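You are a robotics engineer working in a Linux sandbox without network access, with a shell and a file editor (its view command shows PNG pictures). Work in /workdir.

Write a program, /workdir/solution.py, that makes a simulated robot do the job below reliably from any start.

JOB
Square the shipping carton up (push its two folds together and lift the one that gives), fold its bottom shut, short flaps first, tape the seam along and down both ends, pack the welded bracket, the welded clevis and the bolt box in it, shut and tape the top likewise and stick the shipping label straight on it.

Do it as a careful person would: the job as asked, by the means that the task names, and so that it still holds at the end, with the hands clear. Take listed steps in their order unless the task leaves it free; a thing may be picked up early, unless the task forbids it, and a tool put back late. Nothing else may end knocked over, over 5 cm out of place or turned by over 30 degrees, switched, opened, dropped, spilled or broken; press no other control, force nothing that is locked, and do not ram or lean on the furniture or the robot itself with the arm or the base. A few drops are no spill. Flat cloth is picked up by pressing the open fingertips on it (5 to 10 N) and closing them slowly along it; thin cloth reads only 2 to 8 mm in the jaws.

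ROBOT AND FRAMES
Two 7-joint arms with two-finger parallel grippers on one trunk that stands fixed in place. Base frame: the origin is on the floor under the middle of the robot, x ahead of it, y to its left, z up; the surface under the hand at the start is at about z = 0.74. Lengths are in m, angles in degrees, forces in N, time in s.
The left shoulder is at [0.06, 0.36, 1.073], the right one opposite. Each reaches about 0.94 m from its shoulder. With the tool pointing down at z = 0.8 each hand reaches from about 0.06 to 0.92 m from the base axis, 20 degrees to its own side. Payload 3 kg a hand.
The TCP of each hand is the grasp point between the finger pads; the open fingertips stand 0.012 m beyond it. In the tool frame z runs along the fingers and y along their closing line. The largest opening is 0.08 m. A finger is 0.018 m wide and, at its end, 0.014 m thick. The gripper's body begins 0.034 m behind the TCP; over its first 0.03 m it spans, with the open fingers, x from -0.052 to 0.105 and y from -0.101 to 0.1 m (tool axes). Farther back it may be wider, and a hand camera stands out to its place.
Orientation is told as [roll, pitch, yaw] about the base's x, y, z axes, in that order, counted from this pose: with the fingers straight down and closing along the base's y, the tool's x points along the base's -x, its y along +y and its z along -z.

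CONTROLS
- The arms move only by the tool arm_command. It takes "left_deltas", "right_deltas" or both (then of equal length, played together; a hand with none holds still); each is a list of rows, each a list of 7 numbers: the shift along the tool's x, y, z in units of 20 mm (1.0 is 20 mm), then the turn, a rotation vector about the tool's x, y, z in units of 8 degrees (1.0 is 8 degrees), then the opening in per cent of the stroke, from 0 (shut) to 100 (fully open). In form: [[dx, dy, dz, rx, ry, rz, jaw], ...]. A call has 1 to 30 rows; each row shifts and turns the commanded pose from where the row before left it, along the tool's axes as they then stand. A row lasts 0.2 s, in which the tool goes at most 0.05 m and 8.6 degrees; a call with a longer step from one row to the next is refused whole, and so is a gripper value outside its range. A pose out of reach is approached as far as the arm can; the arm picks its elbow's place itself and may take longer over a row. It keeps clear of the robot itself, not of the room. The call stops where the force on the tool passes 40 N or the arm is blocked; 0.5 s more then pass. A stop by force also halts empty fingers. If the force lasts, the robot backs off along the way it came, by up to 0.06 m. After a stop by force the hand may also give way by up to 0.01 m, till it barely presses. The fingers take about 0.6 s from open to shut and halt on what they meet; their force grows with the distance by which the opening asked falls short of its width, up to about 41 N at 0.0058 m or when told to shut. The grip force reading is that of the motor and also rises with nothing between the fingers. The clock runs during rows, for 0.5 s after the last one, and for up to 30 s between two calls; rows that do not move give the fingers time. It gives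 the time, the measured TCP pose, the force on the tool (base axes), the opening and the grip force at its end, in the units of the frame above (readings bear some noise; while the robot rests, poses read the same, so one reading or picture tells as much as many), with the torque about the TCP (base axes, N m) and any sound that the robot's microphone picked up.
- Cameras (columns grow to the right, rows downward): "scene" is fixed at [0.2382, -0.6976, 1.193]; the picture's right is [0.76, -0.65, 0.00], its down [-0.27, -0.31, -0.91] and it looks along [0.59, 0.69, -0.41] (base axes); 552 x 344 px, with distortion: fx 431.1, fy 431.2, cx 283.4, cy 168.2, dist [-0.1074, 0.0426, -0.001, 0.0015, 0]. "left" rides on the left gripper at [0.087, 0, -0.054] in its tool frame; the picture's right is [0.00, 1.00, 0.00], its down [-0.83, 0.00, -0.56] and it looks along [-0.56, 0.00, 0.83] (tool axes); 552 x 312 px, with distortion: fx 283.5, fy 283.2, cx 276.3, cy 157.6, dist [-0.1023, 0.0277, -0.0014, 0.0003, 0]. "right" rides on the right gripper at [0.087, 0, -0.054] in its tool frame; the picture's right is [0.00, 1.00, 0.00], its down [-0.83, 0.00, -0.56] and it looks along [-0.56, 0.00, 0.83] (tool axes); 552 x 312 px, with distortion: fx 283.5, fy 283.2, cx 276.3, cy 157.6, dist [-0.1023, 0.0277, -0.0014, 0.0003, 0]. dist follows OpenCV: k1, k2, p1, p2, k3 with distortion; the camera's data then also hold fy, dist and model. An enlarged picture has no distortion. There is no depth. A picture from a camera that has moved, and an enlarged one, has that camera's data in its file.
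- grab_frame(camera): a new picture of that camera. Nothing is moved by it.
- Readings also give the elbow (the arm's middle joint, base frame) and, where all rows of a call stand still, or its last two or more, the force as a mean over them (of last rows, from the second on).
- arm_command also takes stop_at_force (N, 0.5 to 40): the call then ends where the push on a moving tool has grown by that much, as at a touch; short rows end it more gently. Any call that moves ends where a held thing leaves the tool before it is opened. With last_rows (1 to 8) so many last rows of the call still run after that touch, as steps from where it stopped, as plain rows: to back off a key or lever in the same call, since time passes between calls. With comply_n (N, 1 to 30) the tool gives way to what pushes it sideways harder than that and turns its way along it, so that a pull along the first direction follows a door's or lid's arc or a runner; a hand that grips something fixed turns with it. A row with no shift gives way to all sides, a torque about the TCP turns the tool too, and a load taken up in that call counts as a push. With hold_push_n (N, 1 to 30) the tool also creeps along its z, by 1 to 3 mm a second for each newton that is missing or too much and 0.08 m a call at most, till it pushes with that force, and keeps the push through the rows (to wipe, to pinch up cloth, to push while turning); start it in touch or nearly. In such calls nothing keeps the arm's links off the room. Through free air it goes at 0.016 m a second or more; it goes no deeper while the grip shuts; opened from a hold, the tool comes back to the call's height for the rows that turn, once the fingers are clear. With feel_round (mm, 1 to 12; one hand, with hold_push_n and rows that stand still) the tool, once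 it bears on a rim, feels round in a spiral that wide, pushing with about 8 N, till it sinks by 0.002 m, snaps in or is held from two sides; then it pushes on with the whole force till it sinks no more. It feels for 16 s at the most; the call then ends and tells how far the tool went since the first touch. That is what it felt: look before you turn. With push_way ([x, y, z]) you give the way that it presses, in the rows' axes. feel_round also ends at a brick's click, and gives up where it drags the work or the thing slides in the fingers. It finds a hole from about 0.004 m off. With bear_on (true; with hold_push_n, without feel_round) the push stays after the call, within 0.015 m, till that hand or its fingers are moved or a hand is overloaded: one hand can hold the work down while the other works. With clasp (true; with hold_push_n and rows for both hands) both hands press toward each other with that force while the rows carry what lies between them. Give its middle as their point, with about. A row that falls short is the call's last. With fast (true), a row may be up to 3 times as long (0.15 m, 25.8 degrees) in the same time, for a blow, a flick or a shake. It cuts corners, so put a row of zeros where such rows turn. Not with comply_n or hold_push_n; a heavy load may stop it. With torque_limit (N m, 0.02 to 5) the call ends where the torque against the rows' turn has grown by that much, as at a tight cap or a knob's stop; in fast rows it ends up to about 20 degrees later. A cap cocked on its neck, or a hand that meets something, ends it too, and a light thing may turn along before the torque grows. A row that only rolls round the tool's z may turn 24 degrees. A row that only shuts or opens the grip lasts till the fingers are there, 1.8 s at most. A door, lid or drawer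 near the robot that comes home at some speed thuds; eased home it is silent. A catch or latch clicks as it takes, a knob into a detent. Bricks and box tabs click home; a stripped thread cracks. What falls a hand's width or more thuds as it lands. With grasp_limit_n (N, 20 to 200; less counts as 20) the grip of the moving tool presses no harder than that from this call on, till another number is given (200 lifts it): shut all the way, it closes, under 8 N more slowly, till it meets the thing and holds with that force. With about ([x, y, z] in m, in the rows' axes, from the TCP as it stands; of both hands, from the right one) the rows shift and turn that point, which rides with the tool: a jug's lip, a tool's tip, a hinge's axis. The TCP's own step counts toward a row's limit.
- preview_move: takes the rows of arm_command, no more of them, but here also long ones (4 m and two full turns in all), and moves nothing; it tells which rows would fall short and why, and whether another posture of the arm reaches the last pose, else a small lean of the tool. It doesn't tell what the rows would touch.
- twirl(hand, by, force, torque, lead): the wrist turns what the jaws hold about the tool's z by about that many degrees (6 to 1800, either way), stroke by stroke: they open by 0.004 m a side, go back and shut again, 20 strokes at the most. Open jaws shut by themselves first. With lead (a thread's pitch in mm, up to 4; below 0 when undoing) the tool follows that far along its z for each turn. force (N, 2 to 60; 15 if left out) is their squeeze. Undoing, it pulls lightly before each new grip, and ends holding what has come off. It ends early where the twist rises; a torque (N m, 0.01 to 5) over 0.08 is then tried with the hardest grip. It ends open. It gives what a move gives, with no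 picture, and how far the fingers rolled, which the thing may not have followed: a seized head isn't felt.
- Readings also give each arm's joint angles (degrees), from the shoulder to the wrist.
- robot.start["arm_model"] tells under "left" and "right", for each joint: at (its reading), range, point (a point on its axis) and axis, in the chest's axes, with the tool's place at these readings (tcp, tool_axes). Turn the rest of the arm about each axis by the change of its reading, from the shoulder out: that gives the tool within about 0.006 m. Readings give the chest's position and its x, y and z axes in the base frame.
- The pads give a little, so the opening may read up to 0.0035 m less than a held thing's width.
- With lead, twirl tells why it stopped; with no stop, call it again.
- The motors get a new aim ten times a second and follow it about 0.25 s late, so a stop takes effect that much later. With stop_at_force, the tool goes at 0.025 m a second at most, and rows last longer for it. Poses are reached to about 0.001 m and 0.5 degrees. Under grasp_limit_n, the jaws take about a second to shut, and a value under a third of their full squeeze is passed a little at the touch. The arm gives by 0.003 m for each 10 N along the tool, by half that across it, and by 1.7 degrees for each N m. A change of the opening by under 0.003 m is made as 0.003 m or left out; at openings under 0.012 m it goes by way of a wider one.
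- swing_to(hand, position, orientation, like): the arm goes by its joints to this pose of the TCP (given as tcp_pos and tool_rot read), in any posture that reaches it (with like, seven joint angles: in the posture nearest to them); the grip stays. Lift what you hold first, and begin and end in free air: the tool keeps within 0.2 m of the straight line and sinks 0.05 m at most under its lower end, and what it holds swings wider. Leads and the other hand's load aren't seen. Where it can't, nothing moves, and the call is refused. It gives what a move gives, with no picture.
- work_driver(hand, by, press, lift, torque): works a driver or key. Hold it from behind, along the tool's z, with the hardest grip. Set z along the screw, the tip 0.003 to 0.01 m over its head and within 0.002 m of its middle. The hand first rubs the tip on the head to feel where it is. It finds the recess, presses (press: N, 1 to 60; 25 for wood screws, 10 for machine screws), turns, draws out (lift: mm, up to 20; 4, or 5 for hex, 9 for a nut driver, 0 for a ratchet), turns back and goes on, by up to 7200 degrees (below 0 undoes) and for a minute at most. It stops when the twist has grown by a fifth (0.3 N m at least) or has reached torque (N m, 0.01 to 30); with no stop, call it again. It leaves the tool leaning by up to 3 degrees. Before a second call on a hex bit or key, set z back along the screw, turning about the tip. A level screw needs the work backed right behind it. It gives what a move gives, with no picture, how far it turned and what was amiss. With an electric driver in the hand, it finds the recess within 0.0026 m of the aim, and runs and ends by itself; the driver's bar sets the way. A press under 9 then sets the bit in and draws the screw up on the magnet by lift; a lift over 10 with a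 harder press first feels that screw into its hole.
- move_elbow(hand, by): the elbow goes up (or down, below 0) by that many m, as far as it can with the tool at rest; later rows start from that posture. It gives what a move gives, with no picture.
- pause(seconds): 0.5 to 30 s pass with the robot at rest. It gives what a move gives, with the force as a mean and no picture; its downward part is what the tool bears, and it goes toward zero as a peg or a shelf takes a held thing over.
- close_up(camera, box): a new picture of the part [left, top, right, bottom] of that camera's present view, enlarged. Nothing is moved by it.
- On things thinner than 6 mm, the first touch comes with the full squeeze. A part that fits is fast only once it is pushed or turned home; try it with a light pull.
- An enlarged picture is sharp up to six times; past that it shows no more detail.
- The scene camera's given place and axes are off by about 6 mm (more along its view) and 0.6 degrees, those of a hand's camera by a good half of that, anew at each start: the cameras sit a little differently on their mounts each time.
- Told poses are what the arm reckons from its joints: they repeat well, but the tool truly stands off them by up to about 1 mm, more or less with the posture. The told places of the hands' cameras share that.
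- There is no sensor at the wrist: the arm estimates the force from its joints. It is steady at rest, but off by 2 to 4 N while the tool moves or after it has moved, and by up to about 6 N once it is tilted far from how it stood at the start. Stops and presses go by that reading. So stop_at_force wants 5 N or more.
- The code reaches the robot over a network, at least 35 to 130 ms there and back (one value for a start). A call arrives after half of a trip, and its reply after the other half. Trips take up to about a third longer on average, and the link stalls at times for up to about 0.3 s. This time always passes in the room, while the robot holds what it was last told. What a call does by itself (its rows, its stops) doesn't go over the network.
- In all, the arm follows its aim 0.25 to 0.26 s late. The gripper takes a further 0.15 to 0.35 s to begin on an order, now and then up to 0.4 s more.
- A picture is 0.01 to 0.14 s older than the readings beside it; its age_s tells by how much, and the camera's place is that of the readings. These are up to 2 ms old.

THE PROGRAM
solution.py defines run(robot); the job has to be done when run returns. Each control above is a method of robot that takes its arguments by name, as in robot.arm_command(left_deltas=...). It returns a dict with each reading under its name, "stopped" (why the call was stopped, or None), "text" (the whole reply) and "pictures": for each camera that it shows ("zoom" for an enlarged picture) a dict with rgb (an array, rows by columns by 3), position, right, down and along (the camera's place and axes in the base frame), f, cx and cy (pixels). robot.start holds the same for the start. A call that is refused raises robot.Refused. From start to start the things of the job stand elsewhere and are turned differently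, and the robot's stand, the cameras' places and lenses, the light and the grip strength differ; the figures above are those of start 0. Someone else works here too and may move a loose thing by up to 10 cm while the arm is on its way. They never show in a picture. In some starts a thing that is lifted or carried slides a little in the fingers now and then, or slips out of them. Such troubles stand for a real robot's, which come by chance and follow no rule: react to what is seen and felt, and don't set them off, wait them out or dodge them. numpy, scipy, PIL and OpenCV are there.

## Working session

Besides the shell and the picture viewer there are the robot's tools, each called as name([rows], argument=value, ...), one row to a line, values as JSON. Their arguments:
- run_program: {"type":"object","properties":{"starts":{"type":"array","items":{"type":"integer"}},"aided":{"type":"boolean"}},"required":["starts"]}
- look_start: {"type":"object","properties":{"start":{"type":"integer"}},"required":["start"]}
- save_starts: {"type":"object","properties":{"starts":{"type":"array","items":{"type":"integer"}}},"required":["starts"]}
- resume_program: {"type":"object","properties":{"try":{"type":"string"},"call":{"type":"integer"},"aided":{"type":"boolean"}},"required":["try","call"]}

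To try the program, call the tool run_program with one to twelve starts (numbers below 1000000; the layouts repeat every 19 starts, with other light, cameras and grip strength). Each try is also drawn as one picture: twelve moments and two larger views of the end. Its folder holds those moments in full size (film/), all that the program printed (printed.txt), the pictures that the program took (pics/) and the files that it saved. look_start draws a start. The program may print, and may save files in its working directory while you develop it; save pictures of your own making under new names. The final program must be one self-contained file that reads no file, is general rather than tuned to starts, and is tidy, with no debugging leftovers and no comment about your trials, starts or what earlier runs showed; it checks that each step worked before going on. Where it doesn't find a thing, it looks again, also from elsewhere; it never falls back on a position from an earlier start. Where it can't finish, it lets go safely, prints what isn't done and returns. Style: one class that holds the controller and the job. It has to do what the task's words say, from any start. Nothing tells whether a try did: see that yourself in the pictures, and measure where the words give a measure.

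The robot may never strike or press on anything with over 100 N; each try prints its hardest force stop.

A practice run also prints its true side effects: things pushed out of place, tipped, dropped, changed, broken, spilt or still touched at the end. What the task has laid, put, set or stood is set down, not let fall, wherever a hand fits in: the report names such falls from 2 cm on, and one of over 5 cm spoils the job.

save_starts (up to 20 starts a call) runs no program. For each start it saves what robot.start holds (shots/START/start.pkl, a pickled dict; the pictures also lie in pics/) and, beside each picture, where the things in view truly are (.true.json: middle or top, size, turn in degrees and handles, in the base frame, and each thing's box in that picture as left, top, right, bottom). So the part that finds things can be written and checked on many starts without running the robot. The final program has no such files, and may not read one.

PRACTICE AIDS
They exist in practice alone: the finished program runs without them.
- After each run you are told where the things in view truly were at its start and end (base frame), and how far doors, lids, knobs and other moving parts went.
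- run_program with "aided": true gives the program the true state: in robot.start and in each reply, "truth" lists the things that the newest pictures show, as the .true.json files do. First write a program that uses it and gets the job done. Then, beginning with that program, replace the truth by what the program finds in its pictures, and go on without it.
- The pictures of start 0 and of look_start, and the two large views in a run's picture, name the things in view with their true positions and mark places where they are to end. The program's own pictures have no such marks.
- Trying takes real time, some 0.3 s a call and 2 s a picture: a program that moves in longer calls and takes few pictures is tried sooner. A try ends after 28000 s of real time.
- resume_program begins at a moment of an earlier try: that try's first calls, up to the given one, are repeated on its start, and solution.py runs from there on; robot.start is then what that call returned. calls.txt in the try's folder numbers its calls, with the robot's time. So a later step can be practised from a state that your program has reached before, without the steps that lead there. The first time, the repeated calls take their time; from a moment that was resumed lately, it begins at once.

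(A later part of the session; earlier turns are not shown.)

```bash
cd /workdir; ls; ls src dev; wc -l src/*; cat dev/build.sh dev/cfg.sh; cat src/a_geometry.py src/b_motion.py
```

```text
__pycache__
dev
out
pics
runs
shots
solution.py
src
start0
dev:
build.sh
cfg.sh
code.sh
col.py
coll.py
ed.py
exp.py
eyetest.py
hook.py
kin.py
layouts.py
lg.sh
lib0.py
mk.sh
off.py
sheet.py
sum.sh
v.sh
vis.py

src:
a_geometry.py
b_motion.py
c_vision.py
d_find.py
e_parts.py
f_job.py
  188 src/a_geometry.py
  175 src/b_motion.py
  211 src/c_vision.py
   99 src/d_find.py
  118 src/e_parts.py
  451 src/f_job.py
 1242 total
#!/bin/bash
# build.sh [final] ; dev builds read the experiment (def exp) from dev/exp.py
cd /workdir; cat src/[a-z]_*.py > solution.py
[ "$1" = final ] || cat dev/hook.py dev/exp.py >> solution.py
python3 -m py_compile solution.py
#!/bin/bash
# cfg.sh first last [rundir] : writes cfg, builds, prints the call to resume from
cd /workdir
if [ -n "$3" ]; then d=$(ls -d runs/$3* | head -1); echo "{\"first\":$1,\"last\":$2,\"state\":\"/workdir/$d/state$1.pkl\"}" > out/cfg.json; python3 -c "import pickle;print('$d call',pickle.load(open('$d/state$1.pkl','rb'))['n'])"; else echo "{\"first\":$1,\"last\":$2}" > out/cfg.json; fi
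dev/build.sh
"""Makes up a shipping carton, packs it, seals it and labels it, with two arms and their hand cameras.

A pose is (position, rotation matrix) of a TCP in the base frame; lengths are in m, angles in degrees.
Things are found by fitting the outline of a few convex solids to a colour in the pictures.
"""
from contextlib import suppress

import cv2
import numpy as np
from scipy.spatial.transform import Rotation

UP = np.array([0.0, 0.0, 1.0])
SIGN = {"left": 1, "right": -1}
OTHER = {"left": "right", "right": "left"}
TOOL_DOWN = np.diag([-1.0, 1.0, -1.0])
CAMERA_PLACE = np.array([0.087, 0.0, -0.054])
CAMERA_TILT = 34.0
TABLE = 0.74

# The carton: hinge lines, board, and the height of its middle on open flaps and on its shut bottom.
LENGTH, WIDTH, FLAP, BOARD = 0.22, 0.15, 0.075, 0.0035
SHORT_HINGE, LONG_HINGE = 0.047, 0.051
ON_FLAPS, ON_BOTTOM = TABLE + 0.126, TABLE + 0.052

# The tape gun: where it is gripped (its own frame), the lean at which the handle's tail bears on the hand, so
# that the head can't sag, and the roller and the blade from the grip (toward the tail, toward the roll).
GUN_GRIP, GUN_LEAN = np.array([-0.042, -0.017, 0.029]), 19
ROLLER, BLADE, ROLLER_RADIUS = np.array([-0.184, -0.0335]), np.array([-0.1735, -0.0085]), 0.012

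# The label is three stiff panels long; the feeder's place is that of the label's middle on it.
PANEL, LABEL_HEIGHT = 0.038, 0.075

# The parts: the width that is gripped, and the TCP's height for a deep grip and for one by the very top.
PARTS = {"bracket": (0.006, 0.768, 0.783), "clevis": (0.027, 0.768, 0.784), "bolt box": (0.045, 0.762, 0.777)}

# Colours as (log red/green, log blue/green) against the table's grey.
TINTS = {"card": (0.17, -0.25), "tape": (0.45, -0.72), "gun": (0.8, 0.0),
         "bracket": (-0.42, 0.52), "clevis": (0.16, -0.95), "bolt box": (-0.42, -0.28)}


def cos(degrees):
    return np.cos(np.radians(degrees))


def sin(degrees):
    return np.sin(np.radians(degrees))


def way(azimuth):
    return np.array([cos(azimuth), sin(azimuth), 0.0])


def bearing(vector):
    return np.degrees(np.arctan2(vector[1], vector[0]))


def wrap(angle, period=360.0):
    return (angle + period / 2) % period - period / 2


def turn(axis, degrees):
    return Rotation.from_rotvec(axis * np.radians(degrees)).as_matrix()


def axes(x, z):
    return np.column_stack([x, np.cross(z, x), z])


def hand(azimuth, lean=0.0):
    """Fingers down with the camera toward azimuth; the wrist then leans toward the camera's side."""
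    return turn(way(azimuth + 90), lean) @ axes(way(azimuth), -UP)


def touch(rotation, point, normal, finger=0, half_opening=0.04):
    """The pose whose fingertips (or the one finger +1 or -1) just meet a face with this outward normal."""
    x, y, _ = np.tanh(8 * rotation.T @ normal)
    tip = [-0.009 * x, finger * (half_opening + 0.007) - abs(finger) * 0.007 * y, 0.012]
    return point - rotation @ tip, rotation


def shifted(pose, vector):
    return pose[0] + vector, pose[1]


def raised(pose, height):
    return shifted(pose, UP * height)


def clasp(centre, azimuth, gap, roll, lean):
    """Both hands' poses with their fingertips gap to either side of centre, rolled about the line between them."""
    return [touch(turn(way(azimuth), roll) @ hand(azimuth + (0 if sign * lean > 0 else 180), lean),
                  centre + sign * gap * way(azimuth), sign * way(azimuth)) for sign in SIGN.values()]


def on_flap(hinge, outward, angle, radius, gap):
    """A point gap off the outer face of a flap that is turned inward by angle, and that face's normal."""
    normal = outward * cos(angle) + UP * sin(angle)
    return hinge + radius * (UP * cos(angle) - outward * sin(angle)) + normal * (BOARD / 2 + gap), normal


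def pinch(hinge, heading, pitch, short):
    """Fingers that close in an upright plane, pitched down, with their tips short of a label's first hinge."""
    along = way(heading) * cos(pitch) - UP * sin(pitch)
    return hinge - (short + 0.012) * along, axes(way(heading + 90), along)


def viewpoint(target, azimuth, tilt, distance):
    """The pose whose camera looks at target from that side, tilted that far from straight above."""
    rotation = hand(azimuth, tilt - CAMERA_TILT)
    return target + distance * (way(azimuth) * sin(tilt) + UP * cos(tilt)) - rotation @ CAMERA_PLACE, rotation


def block(xs, ys, zs):
    return np.array([(x, y, z) for x in xs for y in ys for z in zs], float)


def disc(x, y, radius, zs):
    return np.array([(x + radius * cos(a), y + radius * sin(a), z) for a in range(0, 360, 20) for z in zs])


def placed(solids, place, height=TABLE):
    """The solids put at place = (x, y, heading, ...)."""
    rotation = turn(UP, place[2])
    return [solid @ rotation.T + [place[0], place[1], height] for solid in solids]


def carton_shape(shear, flaps, lower):
    """Walls and flaps about the carton's middle; flaps (far, left, near, right) and lower are turned inward."""
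    end, side = way(0) * LENGTH / 2, way(shear) * WIDTH / 2
    corners = [end - side, end + side, side - end, -end - side, end - side]
    solids = []
    for k, (a, b) in enumerate(zip(corners, corners[1:])):
        length, hinge = np.linalg.norm(b - a), (SHORT_HINGE, LONG_HINGE)[k % 2]
        along = (b - a) / length
        out = np.cross(along, UP)
        solids.append(a + block((0, length), (0, BOARD), (-hinge, hinge)) @ [along, out, UP])
        flap = block((0.003, length - 0.003), (-BOARD / 2, BOARD / 2), (0, FLAP))
        for up, angle in ((UP, flaps[k]), (-UP, lower)):
            frame = [along, out * cos(angle) + up * sin(angle), up * cos(angle) - out * sin(angle)]
            solids.append(a + up * hinge + out * BOARD / 2 + flap @ frame)
    return solids


def lying_carton(place):
    """The carton on a long wall; place is (x, y, heading, shear), and a shear of 2 degrees is flat."""
    solids = [solid @ turn(way(0), 90).T for solid in carton_shape(place[3], (0, 0, 0, 0), 0)]
    return placed(solids, place, TABLE + BOARD + WIDTH / 2 * sin(place[3]))


def lug(ys):
    outline = [(-0.022, 0.0045), (0.022, 0.0045)] + [(0.0137 * cos(a), 0.027 + 0.0137 * sin(a)) for a in range(20, 161, 35)]
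    return np.array([(x, y, z) for x, z in outline for y in ys])


SHAPES = {
    "bracket": [block((-0.04, 0.04), (-0.025, 0.025), (0, 0.006)), block((-0.04, 0.04), (-0.003, 0.003), (0, 0.038))],
    "clevis": [block((-0.033, 0.033), (-0.024, 0.024), (0, 0.0045)), lug((-0.0135, -0.008)), lug((0.008, 0.0135))],
    "bolt box": [block((-0.035, 0.035), (-0.0225, 0.0225), (0, 0.032))],
    "gun": [np.vstack([block((-0.1515, -0.024), (-0.0272, -0.0072), (0.015, 0.0425)),
                       block((-0.1515, -0.024), (-0.0247, -0.0097), (0.0125, 0.045))]),
            disc(0.0365, 0.0095, 0.0363, (0.053, 0.055))],
    "feeder": [block((-0.0237, 0.084), (-0.0587, 0.0587), (0, 0.0715))],
    "label": [block((-1.5 * PANEL, 1.5 * PANEL), (-PANEL, PANEL), (0, 0.0003))],
}

# Boxes round the carton: lying, on its flaps, and on its bottom with the long flaps spread.
CARTON_BOUNDS = {None: [block((-0.187, 0.187), (-0.127, 0.127), (0, 0.012))],
                 ON_FLAPS: [block((-0.116, 0.116), (-0.081, 0.081), (0, 0.254))],
                 ON_BOTTOM: [block((-0.116, 0.116), (-0.081, 0.081), (0, 0.18)), block((-0.11, 0.11), (-0.153, 0.153), (0, 0.125))]}


def hand_shape(opening):
    """Two fingers, body, camera, the box opposite the camera, and wrist, in the tool frame."""
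    half = opening / 2
    fingers = [np.vstack([block((-0.009, 0.009), (s * half, s * (half + 0.014)), [0.012]),
                          block((-0.011, 0.011), (s * half, s * (half + 0.028)), [-0.034])]) for s in (1, -1)]
    return fingers + [block((-0.022, 0.022), (-0.101, 0.101), (-0.105, -0.034)),
                      block((0.07, 0.105), (-0.014, 0.014), (-0.072, -0.036)),
                      block((-0.052, -0.02), (-0.022, 0.022), (-0.08, -0.042)),
                      disc(0, 0, 0.055, (-0.26, -0.105))]


def hand_points(opening):
    """Points all over the hand, in the tool frame."""
    shares = np.linspace(0, 1, 9)[:, None, None, None]
    return np.vstack([(shares * solid[:, None] + (1 - shares) * solid).reshape(-1, 3) for solid in hand_shape(opening)[:5]])


class Packer:
    """The controller and the job."""

    def __init__(self, robot):
        self.robot = robot
        self.state = robot.start
        self.aim = {side: self.pose(side) for side in SIGN}
        self.jaw = {side: 100.0 for side in SIGN}
        self.mount = {side: np.zeros(6) for side in SIGN}
        self.grey = {}
        self.front_edge, self.left_edge = 0.5, 0.62
        self.places = {}
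        self.level = None
        self.carried = None
        self.tipped = set()

    # ------------------------------------------------------------------ moving

    def pose(self, side):
        rotation = Rotation.from_euler("xyz", self.state[side + "_tool_rot"], degrees=True).as_matrix()
        return np.array(self.state[side + "_tcp_pos"]), rotation @ TOOL_DOWN

    def force(self, side):
        return np.array(self.state[side + "_force"])

    def move(self, routes, step=0.045, **options):
        """Plays each hand's poses together, in rows of at most step; True if a touch that was asked for ended it."""
        rows = {side: [] for side in routes}
        for poses in zip(*routes.values()):
            legs = {}
            for side, (position, rotation) in zip(routes, poses):
                start, facing = self.aim[side]
                legs[side] = position - start, Rotation.from_matrix(facing.T @ rotation).as_rotvec(), facing
                self.aim[side] = position, rotation
            count = int(np.ceil(max(max(np.linalg.norm(shift) / step, np.linalg.norm(spin) / np.radians(8.4), 0.5)
                                    for shift, spin, _ in legs.values()) - 1e-6))
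            for side, (shift, spin, facing) in legs.items():
                for i in range(count):
                    local = (facing @ Rotation.from_rotvec(spin * i / count).as_matrix()).T @ shift
                    rows[side].append([*(local / count / 0.02).tolist(), *(np.degrees(spin) / count / 8).tolist(),
                                       float(self.jaw[side])])
        for first in range(0, max(map(len, rows.values())), 30):
            self.state = self.robot.arm_command(**{side + "_deltas": rows[side][first:first + 30] for side in rows}, **options)
            if self.state["stopped"] or "out of reach" in self.state["text"]:
                short = max(np.linalg.norm(self.pose(side)[0] - self.aim[side][0]) for side in routes)
                self.aim.update({side: self.pose(side) for side in routes})
                if self.state["stopped"] and "stop_at_force" in options:
                    return True
                if self.state["stopped"] or short > 0.01:
                    raise RuntimeError(self.state["stopped"] or "a pose is out of reach")
        return False

    def go(self, side, *poses, jaw=None, **options):
        if jaw is not None:
            self.jaw[side] = jaw
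        return self.move({side: poses}, **options)

    def go_both(self, *pairs, jaw=None, **options):
        if jaw is not None:
            self.jaw = dict.fromkeys(SIGN, jaw)
        return self.move(dict(zip(SIGN, zip(*pairs))), **options)

    def shift(self, side, vector, **options):
        return self.go(side, shifted(self.aim[side], vector), **options)

    def grip(self, side, jaw):
        self.go(side, self.aim[side], jaw=jaw)
        return self.state[side + "_width"]

    @staticmethod
    def wrist_angle(side, rotation):
        """The camera's azimuth, counted on within the range that this wrist turns through."""
        middle = 180 - 55 * SIGN[side]
        return middle + wrap(bearing(rotation[:, 0]) - middle)

    def reaches(self, side, pose, margin=0.0):
        arm = pose[0] - 0.207 * pose[1][:, 2] - [0.06, 0.36 * SIGN[side], 1.073]
        twist = self.wrist_angle(side, pose[1]) - bearing(arm) - (180 - 45 * SIGN[side])
        return np.linalg.norm(arm) < 0.785 - margin and abs(twist) < 145

    def travel(self, goals, height=1.05, **options):
        """Up to a free height, across while the wrist turns the way it can, and on to each goal."""
        routes = {}
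        for side, goal in goals.items():
            start = self.aim[side]
            first, last = (raised(pose, max(0.0, height - pose[0][2])) for pose in (start, goal))
            begin, end = self.wrist_angle(side, start[1]), self.wrist_angle(side, goal[1])
            spin = Rotation.from_matrix(turn(UP, begin - end) @ goal[1] @ start[1].T).as_rotvec()
            across = [(first[0] + (last[0] - first[0]) * t,
                       turn(UP, (end - begin) * t) @ Rotation.from_rotvec(spin * t).as_matrix() @ start[1]) for t in (0.5, 1)]
            routes[side] = [first, *across, goal]
        self.move(routes, **options)

    def rest(self, *sides):
        """Takes the hands out of the way and their elbows back up."""
        spots = {side: (np.array([0.5, 0.5 * SIGN[side], 1.07]), hand(180)) for side in sides}
        spots = {side: spot for side, spot in spots.items() if np.linalg.norm(spot[0] - self.aim[side][0]) > 0.01}
        if spots:
            self.travel(spots)
        for side in sides:
            if abs(self.state[side + "_joint angles"][2]) > 25:
                with suppress(self.robot.Refused):
                    self.state = self.robot.swing_to(hand=side, position=self.aim[side][0].tolist(), orientation=[0.0, 0.0, 0.0],
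                                                     like=[-15.0 * SIGN[side], -12.0, 0.0, 135.0, 0.0, 60.0, -15.0 * SIGN[side]])
                self.aim[side] = self.pose(side)

    def press(self, side, pose, force):
        """Sinks from a pose that is in touch till the hand presses down with about this force; gives the depth."""
        depth = 0.0
        for _ in range(3):
            missing = force - self.force(side)[2]
            if abs(missing) < 2:
                break
            depth = np.clip(depth + missing / 2800, -0.012, 0.014)
            self.go(side, raised(pose, -depth), step=0.003)
        return depth

    def set_down(self, pose):
        """Lowers the carried thing onto the work top and draws the hand up from it."""
        side = self.carried[0]
        self.go(side, raised(pose, 0.012), step=0.02)
        self.go(side, raised(pose, -0.001), stop_at_force=8)
        self.carried = None
        self.grip(side, min(100, (self.state[side + "_width"] + 0.026) / 0.0008))
        self.shift(side, UP * 0.1)

    def let_go(self):
        """Puts back what is still carried, opens the hands a little and draws them up from whatever they touch."""
        self.state = self.robot.pause(seconds=0.8)
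        self.aim = {side: self.pose(side) for side in SIGN}
        if self.carried:
            side, name, grasp = self.carried
            with suppress(RuntimeError):
                if self.state[side + "_width"] > 0.002:
                    self.shift(side, UP * max(0.03, 1.05 + 0.1 * (name == "gun") - self.aim[side][0][2]), step=0.02)
                    self.travel({side: raised(grasp, 0.05)}, step=0.03)
                    self.set_down(grasp)
            if self.carried:
                self.places[name], self.carried = np.array([*self.pose(side)[0][:2], self.places[name][2]]), None
        for side in SIGN:
            with suppress(RuntimeError):
                self.grip(side, min(100, self.state[side + "_width"] / 0.0008 + 25))
        for side in SIGN:
            with suppress(RuntimeError):
                self.shift(side, -0.02 * self.aim[side][1][:, 2], step=0.01)
                self.shift(side, UP * max(0.0, 1.03 - self.aim[side][0][2]), step=0.03)

    def repeat(self, action, done, tries=4):
        """Does the action till done() finds that it has worked."""
        reason = "it has no effect"
        for _ in range(tries):
            try:
                action()
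            except (RuntimeError, self.robot.Refused) as trouble:
                reason = str(trouble)
                self.let_go()
            if done():
                return
        raise RuntimeError(reason)

    def view_pose(self, side, target, azimuth, tilt, distance):
        """A viewpoint on target; where it is too far for the arm, a more slanting one from nearer the shoulder."""
        target = np.array([*target, TABLE][:3])
        toward = azimuth + wrap(bearing([0.06, 0.36 * SIGN[side]] - target[:2]) - azimuth)
        for share in np.arange(0, 1.01, 0.05):
            pose = viewpoint(target, azimuth + (toward - azimuth) * share, tilt + 35 * share, distance + 0.15 * share)
            if self.reaches(side, pose, 0.01):
                break
        return pose

    def look(self, height=1.05, **wishes):
        """Views for each hand's (target, azimuth, tilt, distance)."""
        self.travel({side: self.view_pose(side, *wish) for side, wish in wishes.items()}, height)
        return [self.shoot(side) for side in wishes]
```

```bash
cd /workdir; cat src/c_vision.py src/d_find.py
```

```text
    # ------------------------------------------------------------------ seeing

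    def shoot(self, side):
        """A new picture of that hand's camera: undistorted, as tint and light, with the hands masked out."""
        picture = self.robot.grab_frame(camera=side)["pictures"][side]
        lens = np.array([[picture["f"], 0, picture["cx"]], [0, picture.get("fy", picture["f"]), picture["cy"]], [0, 0, 1]])
        rgb = cv2.undistort(np.asarray(picture["rgb"], np.float32), lens, np.array(picture.get("dist", [0.0] * 5)))
        rgb = cv2.GaussianBlur(rgb, (0, 0), 0.8) + 4
        light = rgb[..., 1]
        tint = np.log(rgb[..., ::2] / light[..., None])
        if side not in self.grey:
            table = (light > np.median(light)) & (np.abs(tint - [0.03, -0.07]).max(axis=2) < 0.16)
            self.grey[side] = np.median(tint[table], axis=0), np.median(light[table])
        view = {"side": side, "lens": lens, "origin": np.array(picture["position"]),
                "axes": np.column_stack([picture["right"], picture["down"], picture["along"]]),
                "tint": tint - self.grey[side][0], "light": light / self.grey[side][1]}
        hands = []
        for each in SIGN:
            position, rotation = self.pose(each)
            solids = hand_shape(self.state[each + "_width"])[:2 if each == side else None]
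            hands += [solid @ rotation.T + position for solid in solids]
        view["open"] = cv2.dilate(self.paint(view, hands), np.ones((13, 13))) == 0
        return view

    def camera(self, view, mount=None):
        """The true place and axes of a view's camera; mount is its shift and turn on the hand."""
        mount = self.mount[view["side"]] if mount is None else mount
        return view["origin"] + view["axes"] @ mount[:3], view["axes"] @ Rotation.from_rotvec(mount[3:]).as_matrix()

    def project(self, view, points, mount=None):
        origin, frame = self.camera(view, mount)
        local = (points - origin) @ frame @ view["lens"].T
        return local[..., :2] / np.maximum(local[..., 2:], 0.02)

    def ground(self, view, pixel, height):
        """The point at that height which shows in this pixel."""
        origin, frame = self.camera(view)
        ray = frame @ np.linalg.solve(view["lens"], [pixel[0], pixel[1], 1.0])
        return origin + ray * (height - origin[2]) / min(ray[2], -1e-3)

    def paint(self, view, solids):
        """The pixels that the solids cover."""
        canvas = np.zeros(view["light"].shape, np.uint8)
        origin, frame = self.camera(view)
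        for solid in solids:
            if ((solid - origin) @ frame[:, 2]).min() > 0.005:
                hull = cv2.convexHull((self.project(view, solid) * 8).astype(np.int32))
                cv2.fillConvexPoly(canvas, hull, 1, shift=3)
        return canvas

    def sample(self, view, image, points):
        """The image's values at these points of the room; nan where they are out of sight."""
        pixels = self.project(view, points).astype(np.float32).reshape(-1, points.shape[-2], 2)
        image = np.where(view["open"], image, np.nan).astype(np.float32)
        return cv2.remap(image, pixels, None, cv2.INTER_LINEAR, borderValue=np.nan).reshape(points.shape[:-1])

    def colour(self, view, name):
        """How much each pixel looks like the named thing, from 0 to 1."""
        if name not in view:
            tint, light = view["tint"], view["light"]
            if name == "feeder":
                share = (0.9 - light) / 0.5 * (np.abs(cv2.blur(tint, (3, 3)) - [-0.08, 0.19]).max(axis=2) < 0.14)
            elif name == "label":
                share = cv2.morphologyEx((light - 0.3) / 0.6 * (tint[..., 1] > -0.1), cv2.MORPH_CLOSE, np.ones((5, 5)))
            else:
                r, b = TINTS[name]
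                size = np.hypot(r, b)
                along, aside = tint @ [r / size, b / size], tint @ [b / size, -r / size]
                share = along / size * (np.abs(aside) < 0.08 + 0.25 * along)
            share = np.clip(share, 0, 1).astype(np.float32)
            if name not in ("card", "tape", "label"):
                inside = np.zeros(share.shape, np.uint8)
                for outline in self.blobs(share * view["open"]):
                    cv2.fillPoly(inside, [cv2.convexHull(outline) if name in ("bolt box", "feeder") else outline], 1)
                share = np.maximum(share, cv2.erode(inside, np.ones((5, 5))))
            view[name] = share
        return view[name]

    @staticmethod
    def blobs(share):
        outlines = cv2.findContours((share > 0.5).astype(np.uint8), cv2.RETR_EXTERNAL, cv2.CHAIN_APPROX_SIMPLE)[0]
        return sorted((o for o in outlines if cv2.contourArea(o) > 80), key=cv2.contourArea, reverse=True)

    def cover(self, views, name, solids):
        """Pixels of the solids that show the colour, less those that don't."""
        return sum(((2 * self.colour(view, name) - 1) * view["open"])[self.paint(view, solids) > 0].sum() for view in views)

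    @staticmethod
    def silhouette(pixels, sizes):
        """Points along the outer outline of projected solids, as weights on their corners, with outward normals."""
        hulls = []
        for start, size in zip(np.cumsum([0] + sizes), sizes):
            first = start + cv2.convexHull(pixels[start:start + size].astype(np.float32), returnPoints=False).ravel()
            second = np.roll(first, -1)
            step = pixels[second] - pixels[first]
            length = np.linalg.norm(step, axis=1) + 1e-9
            normal = step[:, ::-1] * [1, -1] / length[:, None]
            hulls.append((first, second, length, normal))
        first, second, length, normal = (np.concatenate(part) for part in zip(*hulls))
        counts = np.minimum(np.round(length / 4), 150).astype(int)
        edge = np.repeat(np.arange(len(first)), counts)
        share = (np.arange(len(edge)) - np.repeat(np.cumsum(counts) - counts, counts) + 0.5) / counts[edge]
        weights = np.zeros((len(edge), len(pixels)))
        weights[np.arange(len(edge)), first[edge]] = 1 - share
        weights[np.arange(len(edge)), second[edge]] = share
        beyond = weights @ pixels + 0.4 * normal[edge]
        outer = np.ones(len(edge), bool)
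        for corners, _, _, normals in hulls:
            outer &= (beyond @ normals.T - (pixels[corners] * normals).sum(axis=1)).max(axis=1) > 0
        return weights[outer], normal[edge][outer]

    def edges(self, view, name, points, normals, reach):
        """For each outline point: is it in sight, how far out the colour ends, and how clear that edge is."""
        offsets = np.arange(-reach - 3, reach + 4)
        grid = (points[:, None] + normals[:, None] * offsets[:, None]).astype(np.float32)
        profile = cv2.remap(self.colour(view, name), grid, None, cv2.INTER_LINEAR)
        free = cv2.remap(view["open"].astype(np.float32), grid, None, cv2.INTER_NEAREST)
        windows = np.lib.stride_tricks.sliding_window_view(profile, 7, axis=1)
        fall = windows @ [0.2, 0.4, 0.4, 0, -0.4, -0.4, -0.2] * free[:, :-6] * free[:, 6:]
        best = (fall * np.exp(-0.5 * (offsets[3:-3] / reach) ** 2)).argmax(axis=1)
        rows = np.arange(len(points))
        window = windows[rows, best]
        high, low = window[:, :3].max(axis=1), window[:, 4:].min(axis=1)
        fine = np.clip((window[:, 1:6] - low[:, None]) / (high - low + 1e-3)[:, None], 0, 1).sum(axis=1) - 2.5
        return free[:, reach] * free[:, reach + 6] > 0, best - reach + fine, fall[rows, best]

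    def fit(self, views, name, model, guess, spread, calibrate=False):
        """The model's values that lay its outline on the colour's edges, and the share of the outline that matches."""
        count = len(guess)
        if calibrate:
            guess, spread = [*guess, *np.zeros(12)], [*spread, *np.tile([0.004] * 3 + [0.006] * 3, 2)]
        guess, spread = np.array(guess, float), np.array(spread, float)
        values, match = guess.copy(), 0.0
        for reach in (20, 12, 8, 5, 3, 3):
            trials = values + np.vstack([0 * spread, np.diag(spread) * 0.01])
            shapes = [model(trial[:count]) for trial in trials]
            matrix, target, seen, hits = [np.eye(len(values))], [(guess - values) / spread], 0, 0
            for view in views:
                at = count + 6 * (view["side"] == "right")
                pixels = np.array([self.project(view, np.vstack(shape), trial[at:at + 6] if calibrate else None)
                                   for shape, trial in zip(shapes, trials)])
                weights, normals = self.silhouette(pixels[0], [len(solid) for solid in shapes[0]])
                if not len(weights):
                    continue
                visible, miss, clear = self.edges(view, name, weights @ pixels[0], normals, reach)
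                good = visible & (clear > 0.35)
                trust = 0.4 * good / np.sqrt(1 + (3 * miss / reach) ** 2)
                slopes = ((weights @ (pixels[1:] - pixels[0])) * normals).sum(axis=2).T / 0.01
                matrix.append(slopes * trust[:, None])
                target.append(miss * trust)
                seen, hits = seen + visible.sum(), hits + (good & (np.abs(miss) < 2)).sum()
            values = values + spread * np.linalg.lstsq(np.vstack(matrix), np.concatenate(target), rcond=None)[0]
            match = hits / max(seen, 25)
        return values, match

    def search(self, views, name, model, guesses, spread, keep=3):
        """Fits the few guesses that cover the colour best; gives the best fit."""
        guesses = sorted(guesses, key=lambda guess: -self.cover(views, name, model(guess)))[:keep]
        fits = [self.fit(views, name, model, guess, spread) for guess in guesses]
        return max(fits, key=lambda found: found[1], default=(None, 0.0))

    def spots(self, views, name, height):
        """Where the colour's larger blobs lie on the work top."""
        found = []
        for view in views:
            for outline in self.blobs(self.colour(view, name) * view["open"])[:6]:
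                moments = cv2.moments(outline)
                point = self.ground(view, (moments["m10"] / moments["m00"], moments["m01"] / moments["m00"]), height)
                if 0.45 < point[0] < 1.0 and -0.9 < point[1] < self.left_edge + 0.02:
                    found.append(point)
        return found

    def spot(self, views, name):
        """The place (x, y, heading) of a part, the gun or the feeder in these views, or None."""
        middle, headings = {"gun": ((0.035, 0.009, 0.056), range(-180, 180, 10)),
                            "feeder": ((0.03, 0, 0.05), range(-40, 41, 20))}.get(name, ((0, 0, 0.018), range(0, 180, 15)))
        guesses = [(*(point - turn(UP, heading) @ middle)[:2], heading)
                   for point in self.spots(views, name, TABLE + middle[2]) for heading in headings]
        place, match = self.search(views, name, lambda p: placed(SHAPES[name], p), guesses, (0.03, 0.03, 20))
        self.tipped.discard(name)
        if name in PARTS and name in self.places and match < 0.68:
            return self.spot_tipped(views, name)
        return place if match > 0.5 else None

    def spot_tipped(self, views, name):
        """The middle and the long way of a part that shows whole near its last place but doesn't stand upright."""
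        for view in views:
            for outline in self.blobs(self.colour(view, name) * view["open"])[:3]:
                points = np.float32([self.ground(view, pixel, TABLE + 0.02)[:2] for pixel in outline[:, 0]])
                middle, size, heading = cv2.minAreaRect(points)
                if 0.04 < max(size) < 0.13 and min(size) > 0.02 and np.hypot(*(middle - self.places[name][:2])) < 0.25:
                    self.tipped.add(name)
                    return np.array([*middle, heading + 90 * (size[0] < size[1])])
        return None

    def spot_flat(self, views):
        """The place of the flat carton in these views, or None."""
        guesses = [(point[0], point[1] + shift, heading, 2.0) for point in self.spots(views, "card", TABLE + 0.01)
                   for heading in range(-135, -44, 10) for shift in (-0.04, 0, 0.04)]
        place, match = self.search(views, "card", lying_carton, guesses, (0.05, 0.05, 15, 0.05))
        return place if match > 0.55 else None

    def table_edge(self, views, inward, offsets, stretch):
        """The offset along inward of the straight line, beside the given stretch, where the bright top begins."""
        lines = offsets[:, None, None] * inward + stretch[:, None] * np.abs(np.cross(UP, inward)) + UP * TABLE
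        steps = np.hstack([np.log(self.sample(view, view["light"], lines + inward * 0.007)
                                  / self.sample(view, view["light"], lines - inward * 0.007)) for view in views])
        rise = np.clip(np.nan_to_num(steps), -0.25, 0.25).sum(axis=1) / (np.isfinite(steps).sum(axis=1) + 10)
        rise = np.convolve(rise, np.hanning(9), "same")
        return offsets[rise.argmax()]

    # ------------------------------------------------------------------ finding

    def scan(self):
        """Views of the whole work top, a pair at a time."""
        for left, right, azimuth in ((0.12, -0.4, 180), (-0.02, -0.62, 160), (0.3, -0.15, 200), (0.12, -0.4, 130)):
            yield self.look(left=((0.72, left), azimuth, 22, 0.45), right=((0.72, right), 360 - azimuth, 22, 0.45))

    def find(self, name, side):
        """Looks for a thing where it was last seen, and then everywhere; notes its place."""
        for _ in range(3):
            if name in self.places:
                x, y, heading = self.places[name]
                wish = {"gun": ((x - 0.02, y, TABLE + 0.03), 260 + heading, 20, 0.26),
                        "feeder": ((x, y, TABLE + 0.07), 180 + heading, 35, 0.25)}.get(name, ((x, y), 180, 20, 0.28))
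                place = self.spot(self.look(**{side: wish}), name)
                if place is not None:
                    self.places[name] = place
                    if np.hypot(place[0] - x, place[1] - y) < 0.03:
                        return place
                    continue
            self.places[name] = self.find_anywhere(name, lambda views: self.spot(views, name))
        raise RuntimeError(f"the {name} can't be made out")

    @staticmethod
    def first_sight(name, sights):
        for place in sights:
            if place is not None:
                return place
        raise RuntimeError(f"the {name} isn't to be seen")

    def find_anywhere(self, name, spot):
        return self.first_sight(name, map(spot, self.scan()))

    def view_lying(self):
        x, y = self.places["carton"][:2]
        return self.look(left=((x, y + 0.13), 90, 35, 0.4), right=((x, y - 0.08), 290, 30, 0.38))

    def find_lying(self):
        """Notes the place and the shear of the carton while it lies on a long wall."""
        for _ in range(2):
            views = self.view_lying()
            x, y, heading, _ = self.places["carton"]
            guesses = [(x + dx, y + dy, heading, shear) for dx in (-0.06, 0, 0.06) for dy in (-0.06, 0, 0.06)
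                       for shear in (2, 25, 50, 80)]
            place, match = self.search(views, "card", lying_carton, [self.places["carton"], *guesses], (0.04, 0.04, 10, 15))
            if match > 0.6:
                self.places["carton"] = place
                return place
            self.places["carton"] = self.find_anywhere("carton", self.spot_flat)
        raise RuntimeError("the lying carton can't be made out")

    def standing_carton(self, values):
        """The upright carton; values are x, y, heading, shear and the upper flaps' angles (far, left, near, right)."""
        return placed(carton_shape(values[3], values[4:], 0 if self.level == ON_FLAPS else 90), values, self.level)

    def view_standing(self, slant, sides):
        return self.look(**{side: (self.at(0, 0, -0.03), 190 - 90 * SIGN[side] + slant, 45, 0.4) for side in sides})

    def find_standing(self, shorts, *longs, sides=SIGN):
        """Notes the place of the upright carton, whose flaps should stand about at these angles; gives their angles."""
        x, y, heading = self.places["carton"][:3]
        guesses = [(x + dx, y + dy, heading + turned, 90, shorts, angle, shorts, angle) for angle in longs
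                   for dx in (0, -0.05, 0.05) for dy in (0, -0.05, 0.05) for turned in (0, -20, 20)]
        views = []
        for slant in (0, 35, -35):
            views += self.view_standing(slant, sides)
            values, match = self.search(views, "card", self.standing_carton, guesses, (0.03, 0.03, 10, 4, 15, 15, 15, 15))
            if match > 0.65 and len(views) > 1:
                self.places["carton"] = values[:4]
                return values[4:]
        raise RuntimeError("the upright carton can't be made out")

    def at(self, x, y, h=0.0):
        """The point x along the upright carton, y to its left and h over its long hinges."""
        east, north, heading = self.places["carton"][:3]
        return np.array([east, north, self.level + LONG_HINGE + h]) + way(heading) * x + way(heading + 90) * y

    @property
    def heading(self):
        return self.places["carton"][2]

    def survey(self):
        """Finds the work top's edges and all things, and learns from the flat carton how the cameras sit."""
        views = next(self.scan())
        self.front_edge = self.table_edge(views, way(0), np.arange(0.44, 0.62, 0.002), np.arange(-0.5, 0.25, 0.01))
        self.left_edge = -self.table_edge(views, way(-90), np.arange(-0.58, -0.15, 0.002), np.arange(0.58, 0.86, 0.01))
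        flat = self.spot_flat(views)
        self.places["carton"] = self.find_anywhere("carton", self.spot_flat) if flat is None else flat
        views += self.view_lying()
        values, match = self.fit(views, "card", lying_carton, self.places["carton"], (0.03, 0.03, 5, 0.05), calibrate=True)
        if match > 0.6:
            self.places["carton"], self.mount["left"], self.mount["right"] = values[:4], values[4:10], values[10:]
        for name in ("gun", "feeder", *PARTS):
            place = self.spot(views, name)
            if place is None:
                self.find(name, "right" if name == "gun" else "left")
            else:
                self.places[name] = place
```

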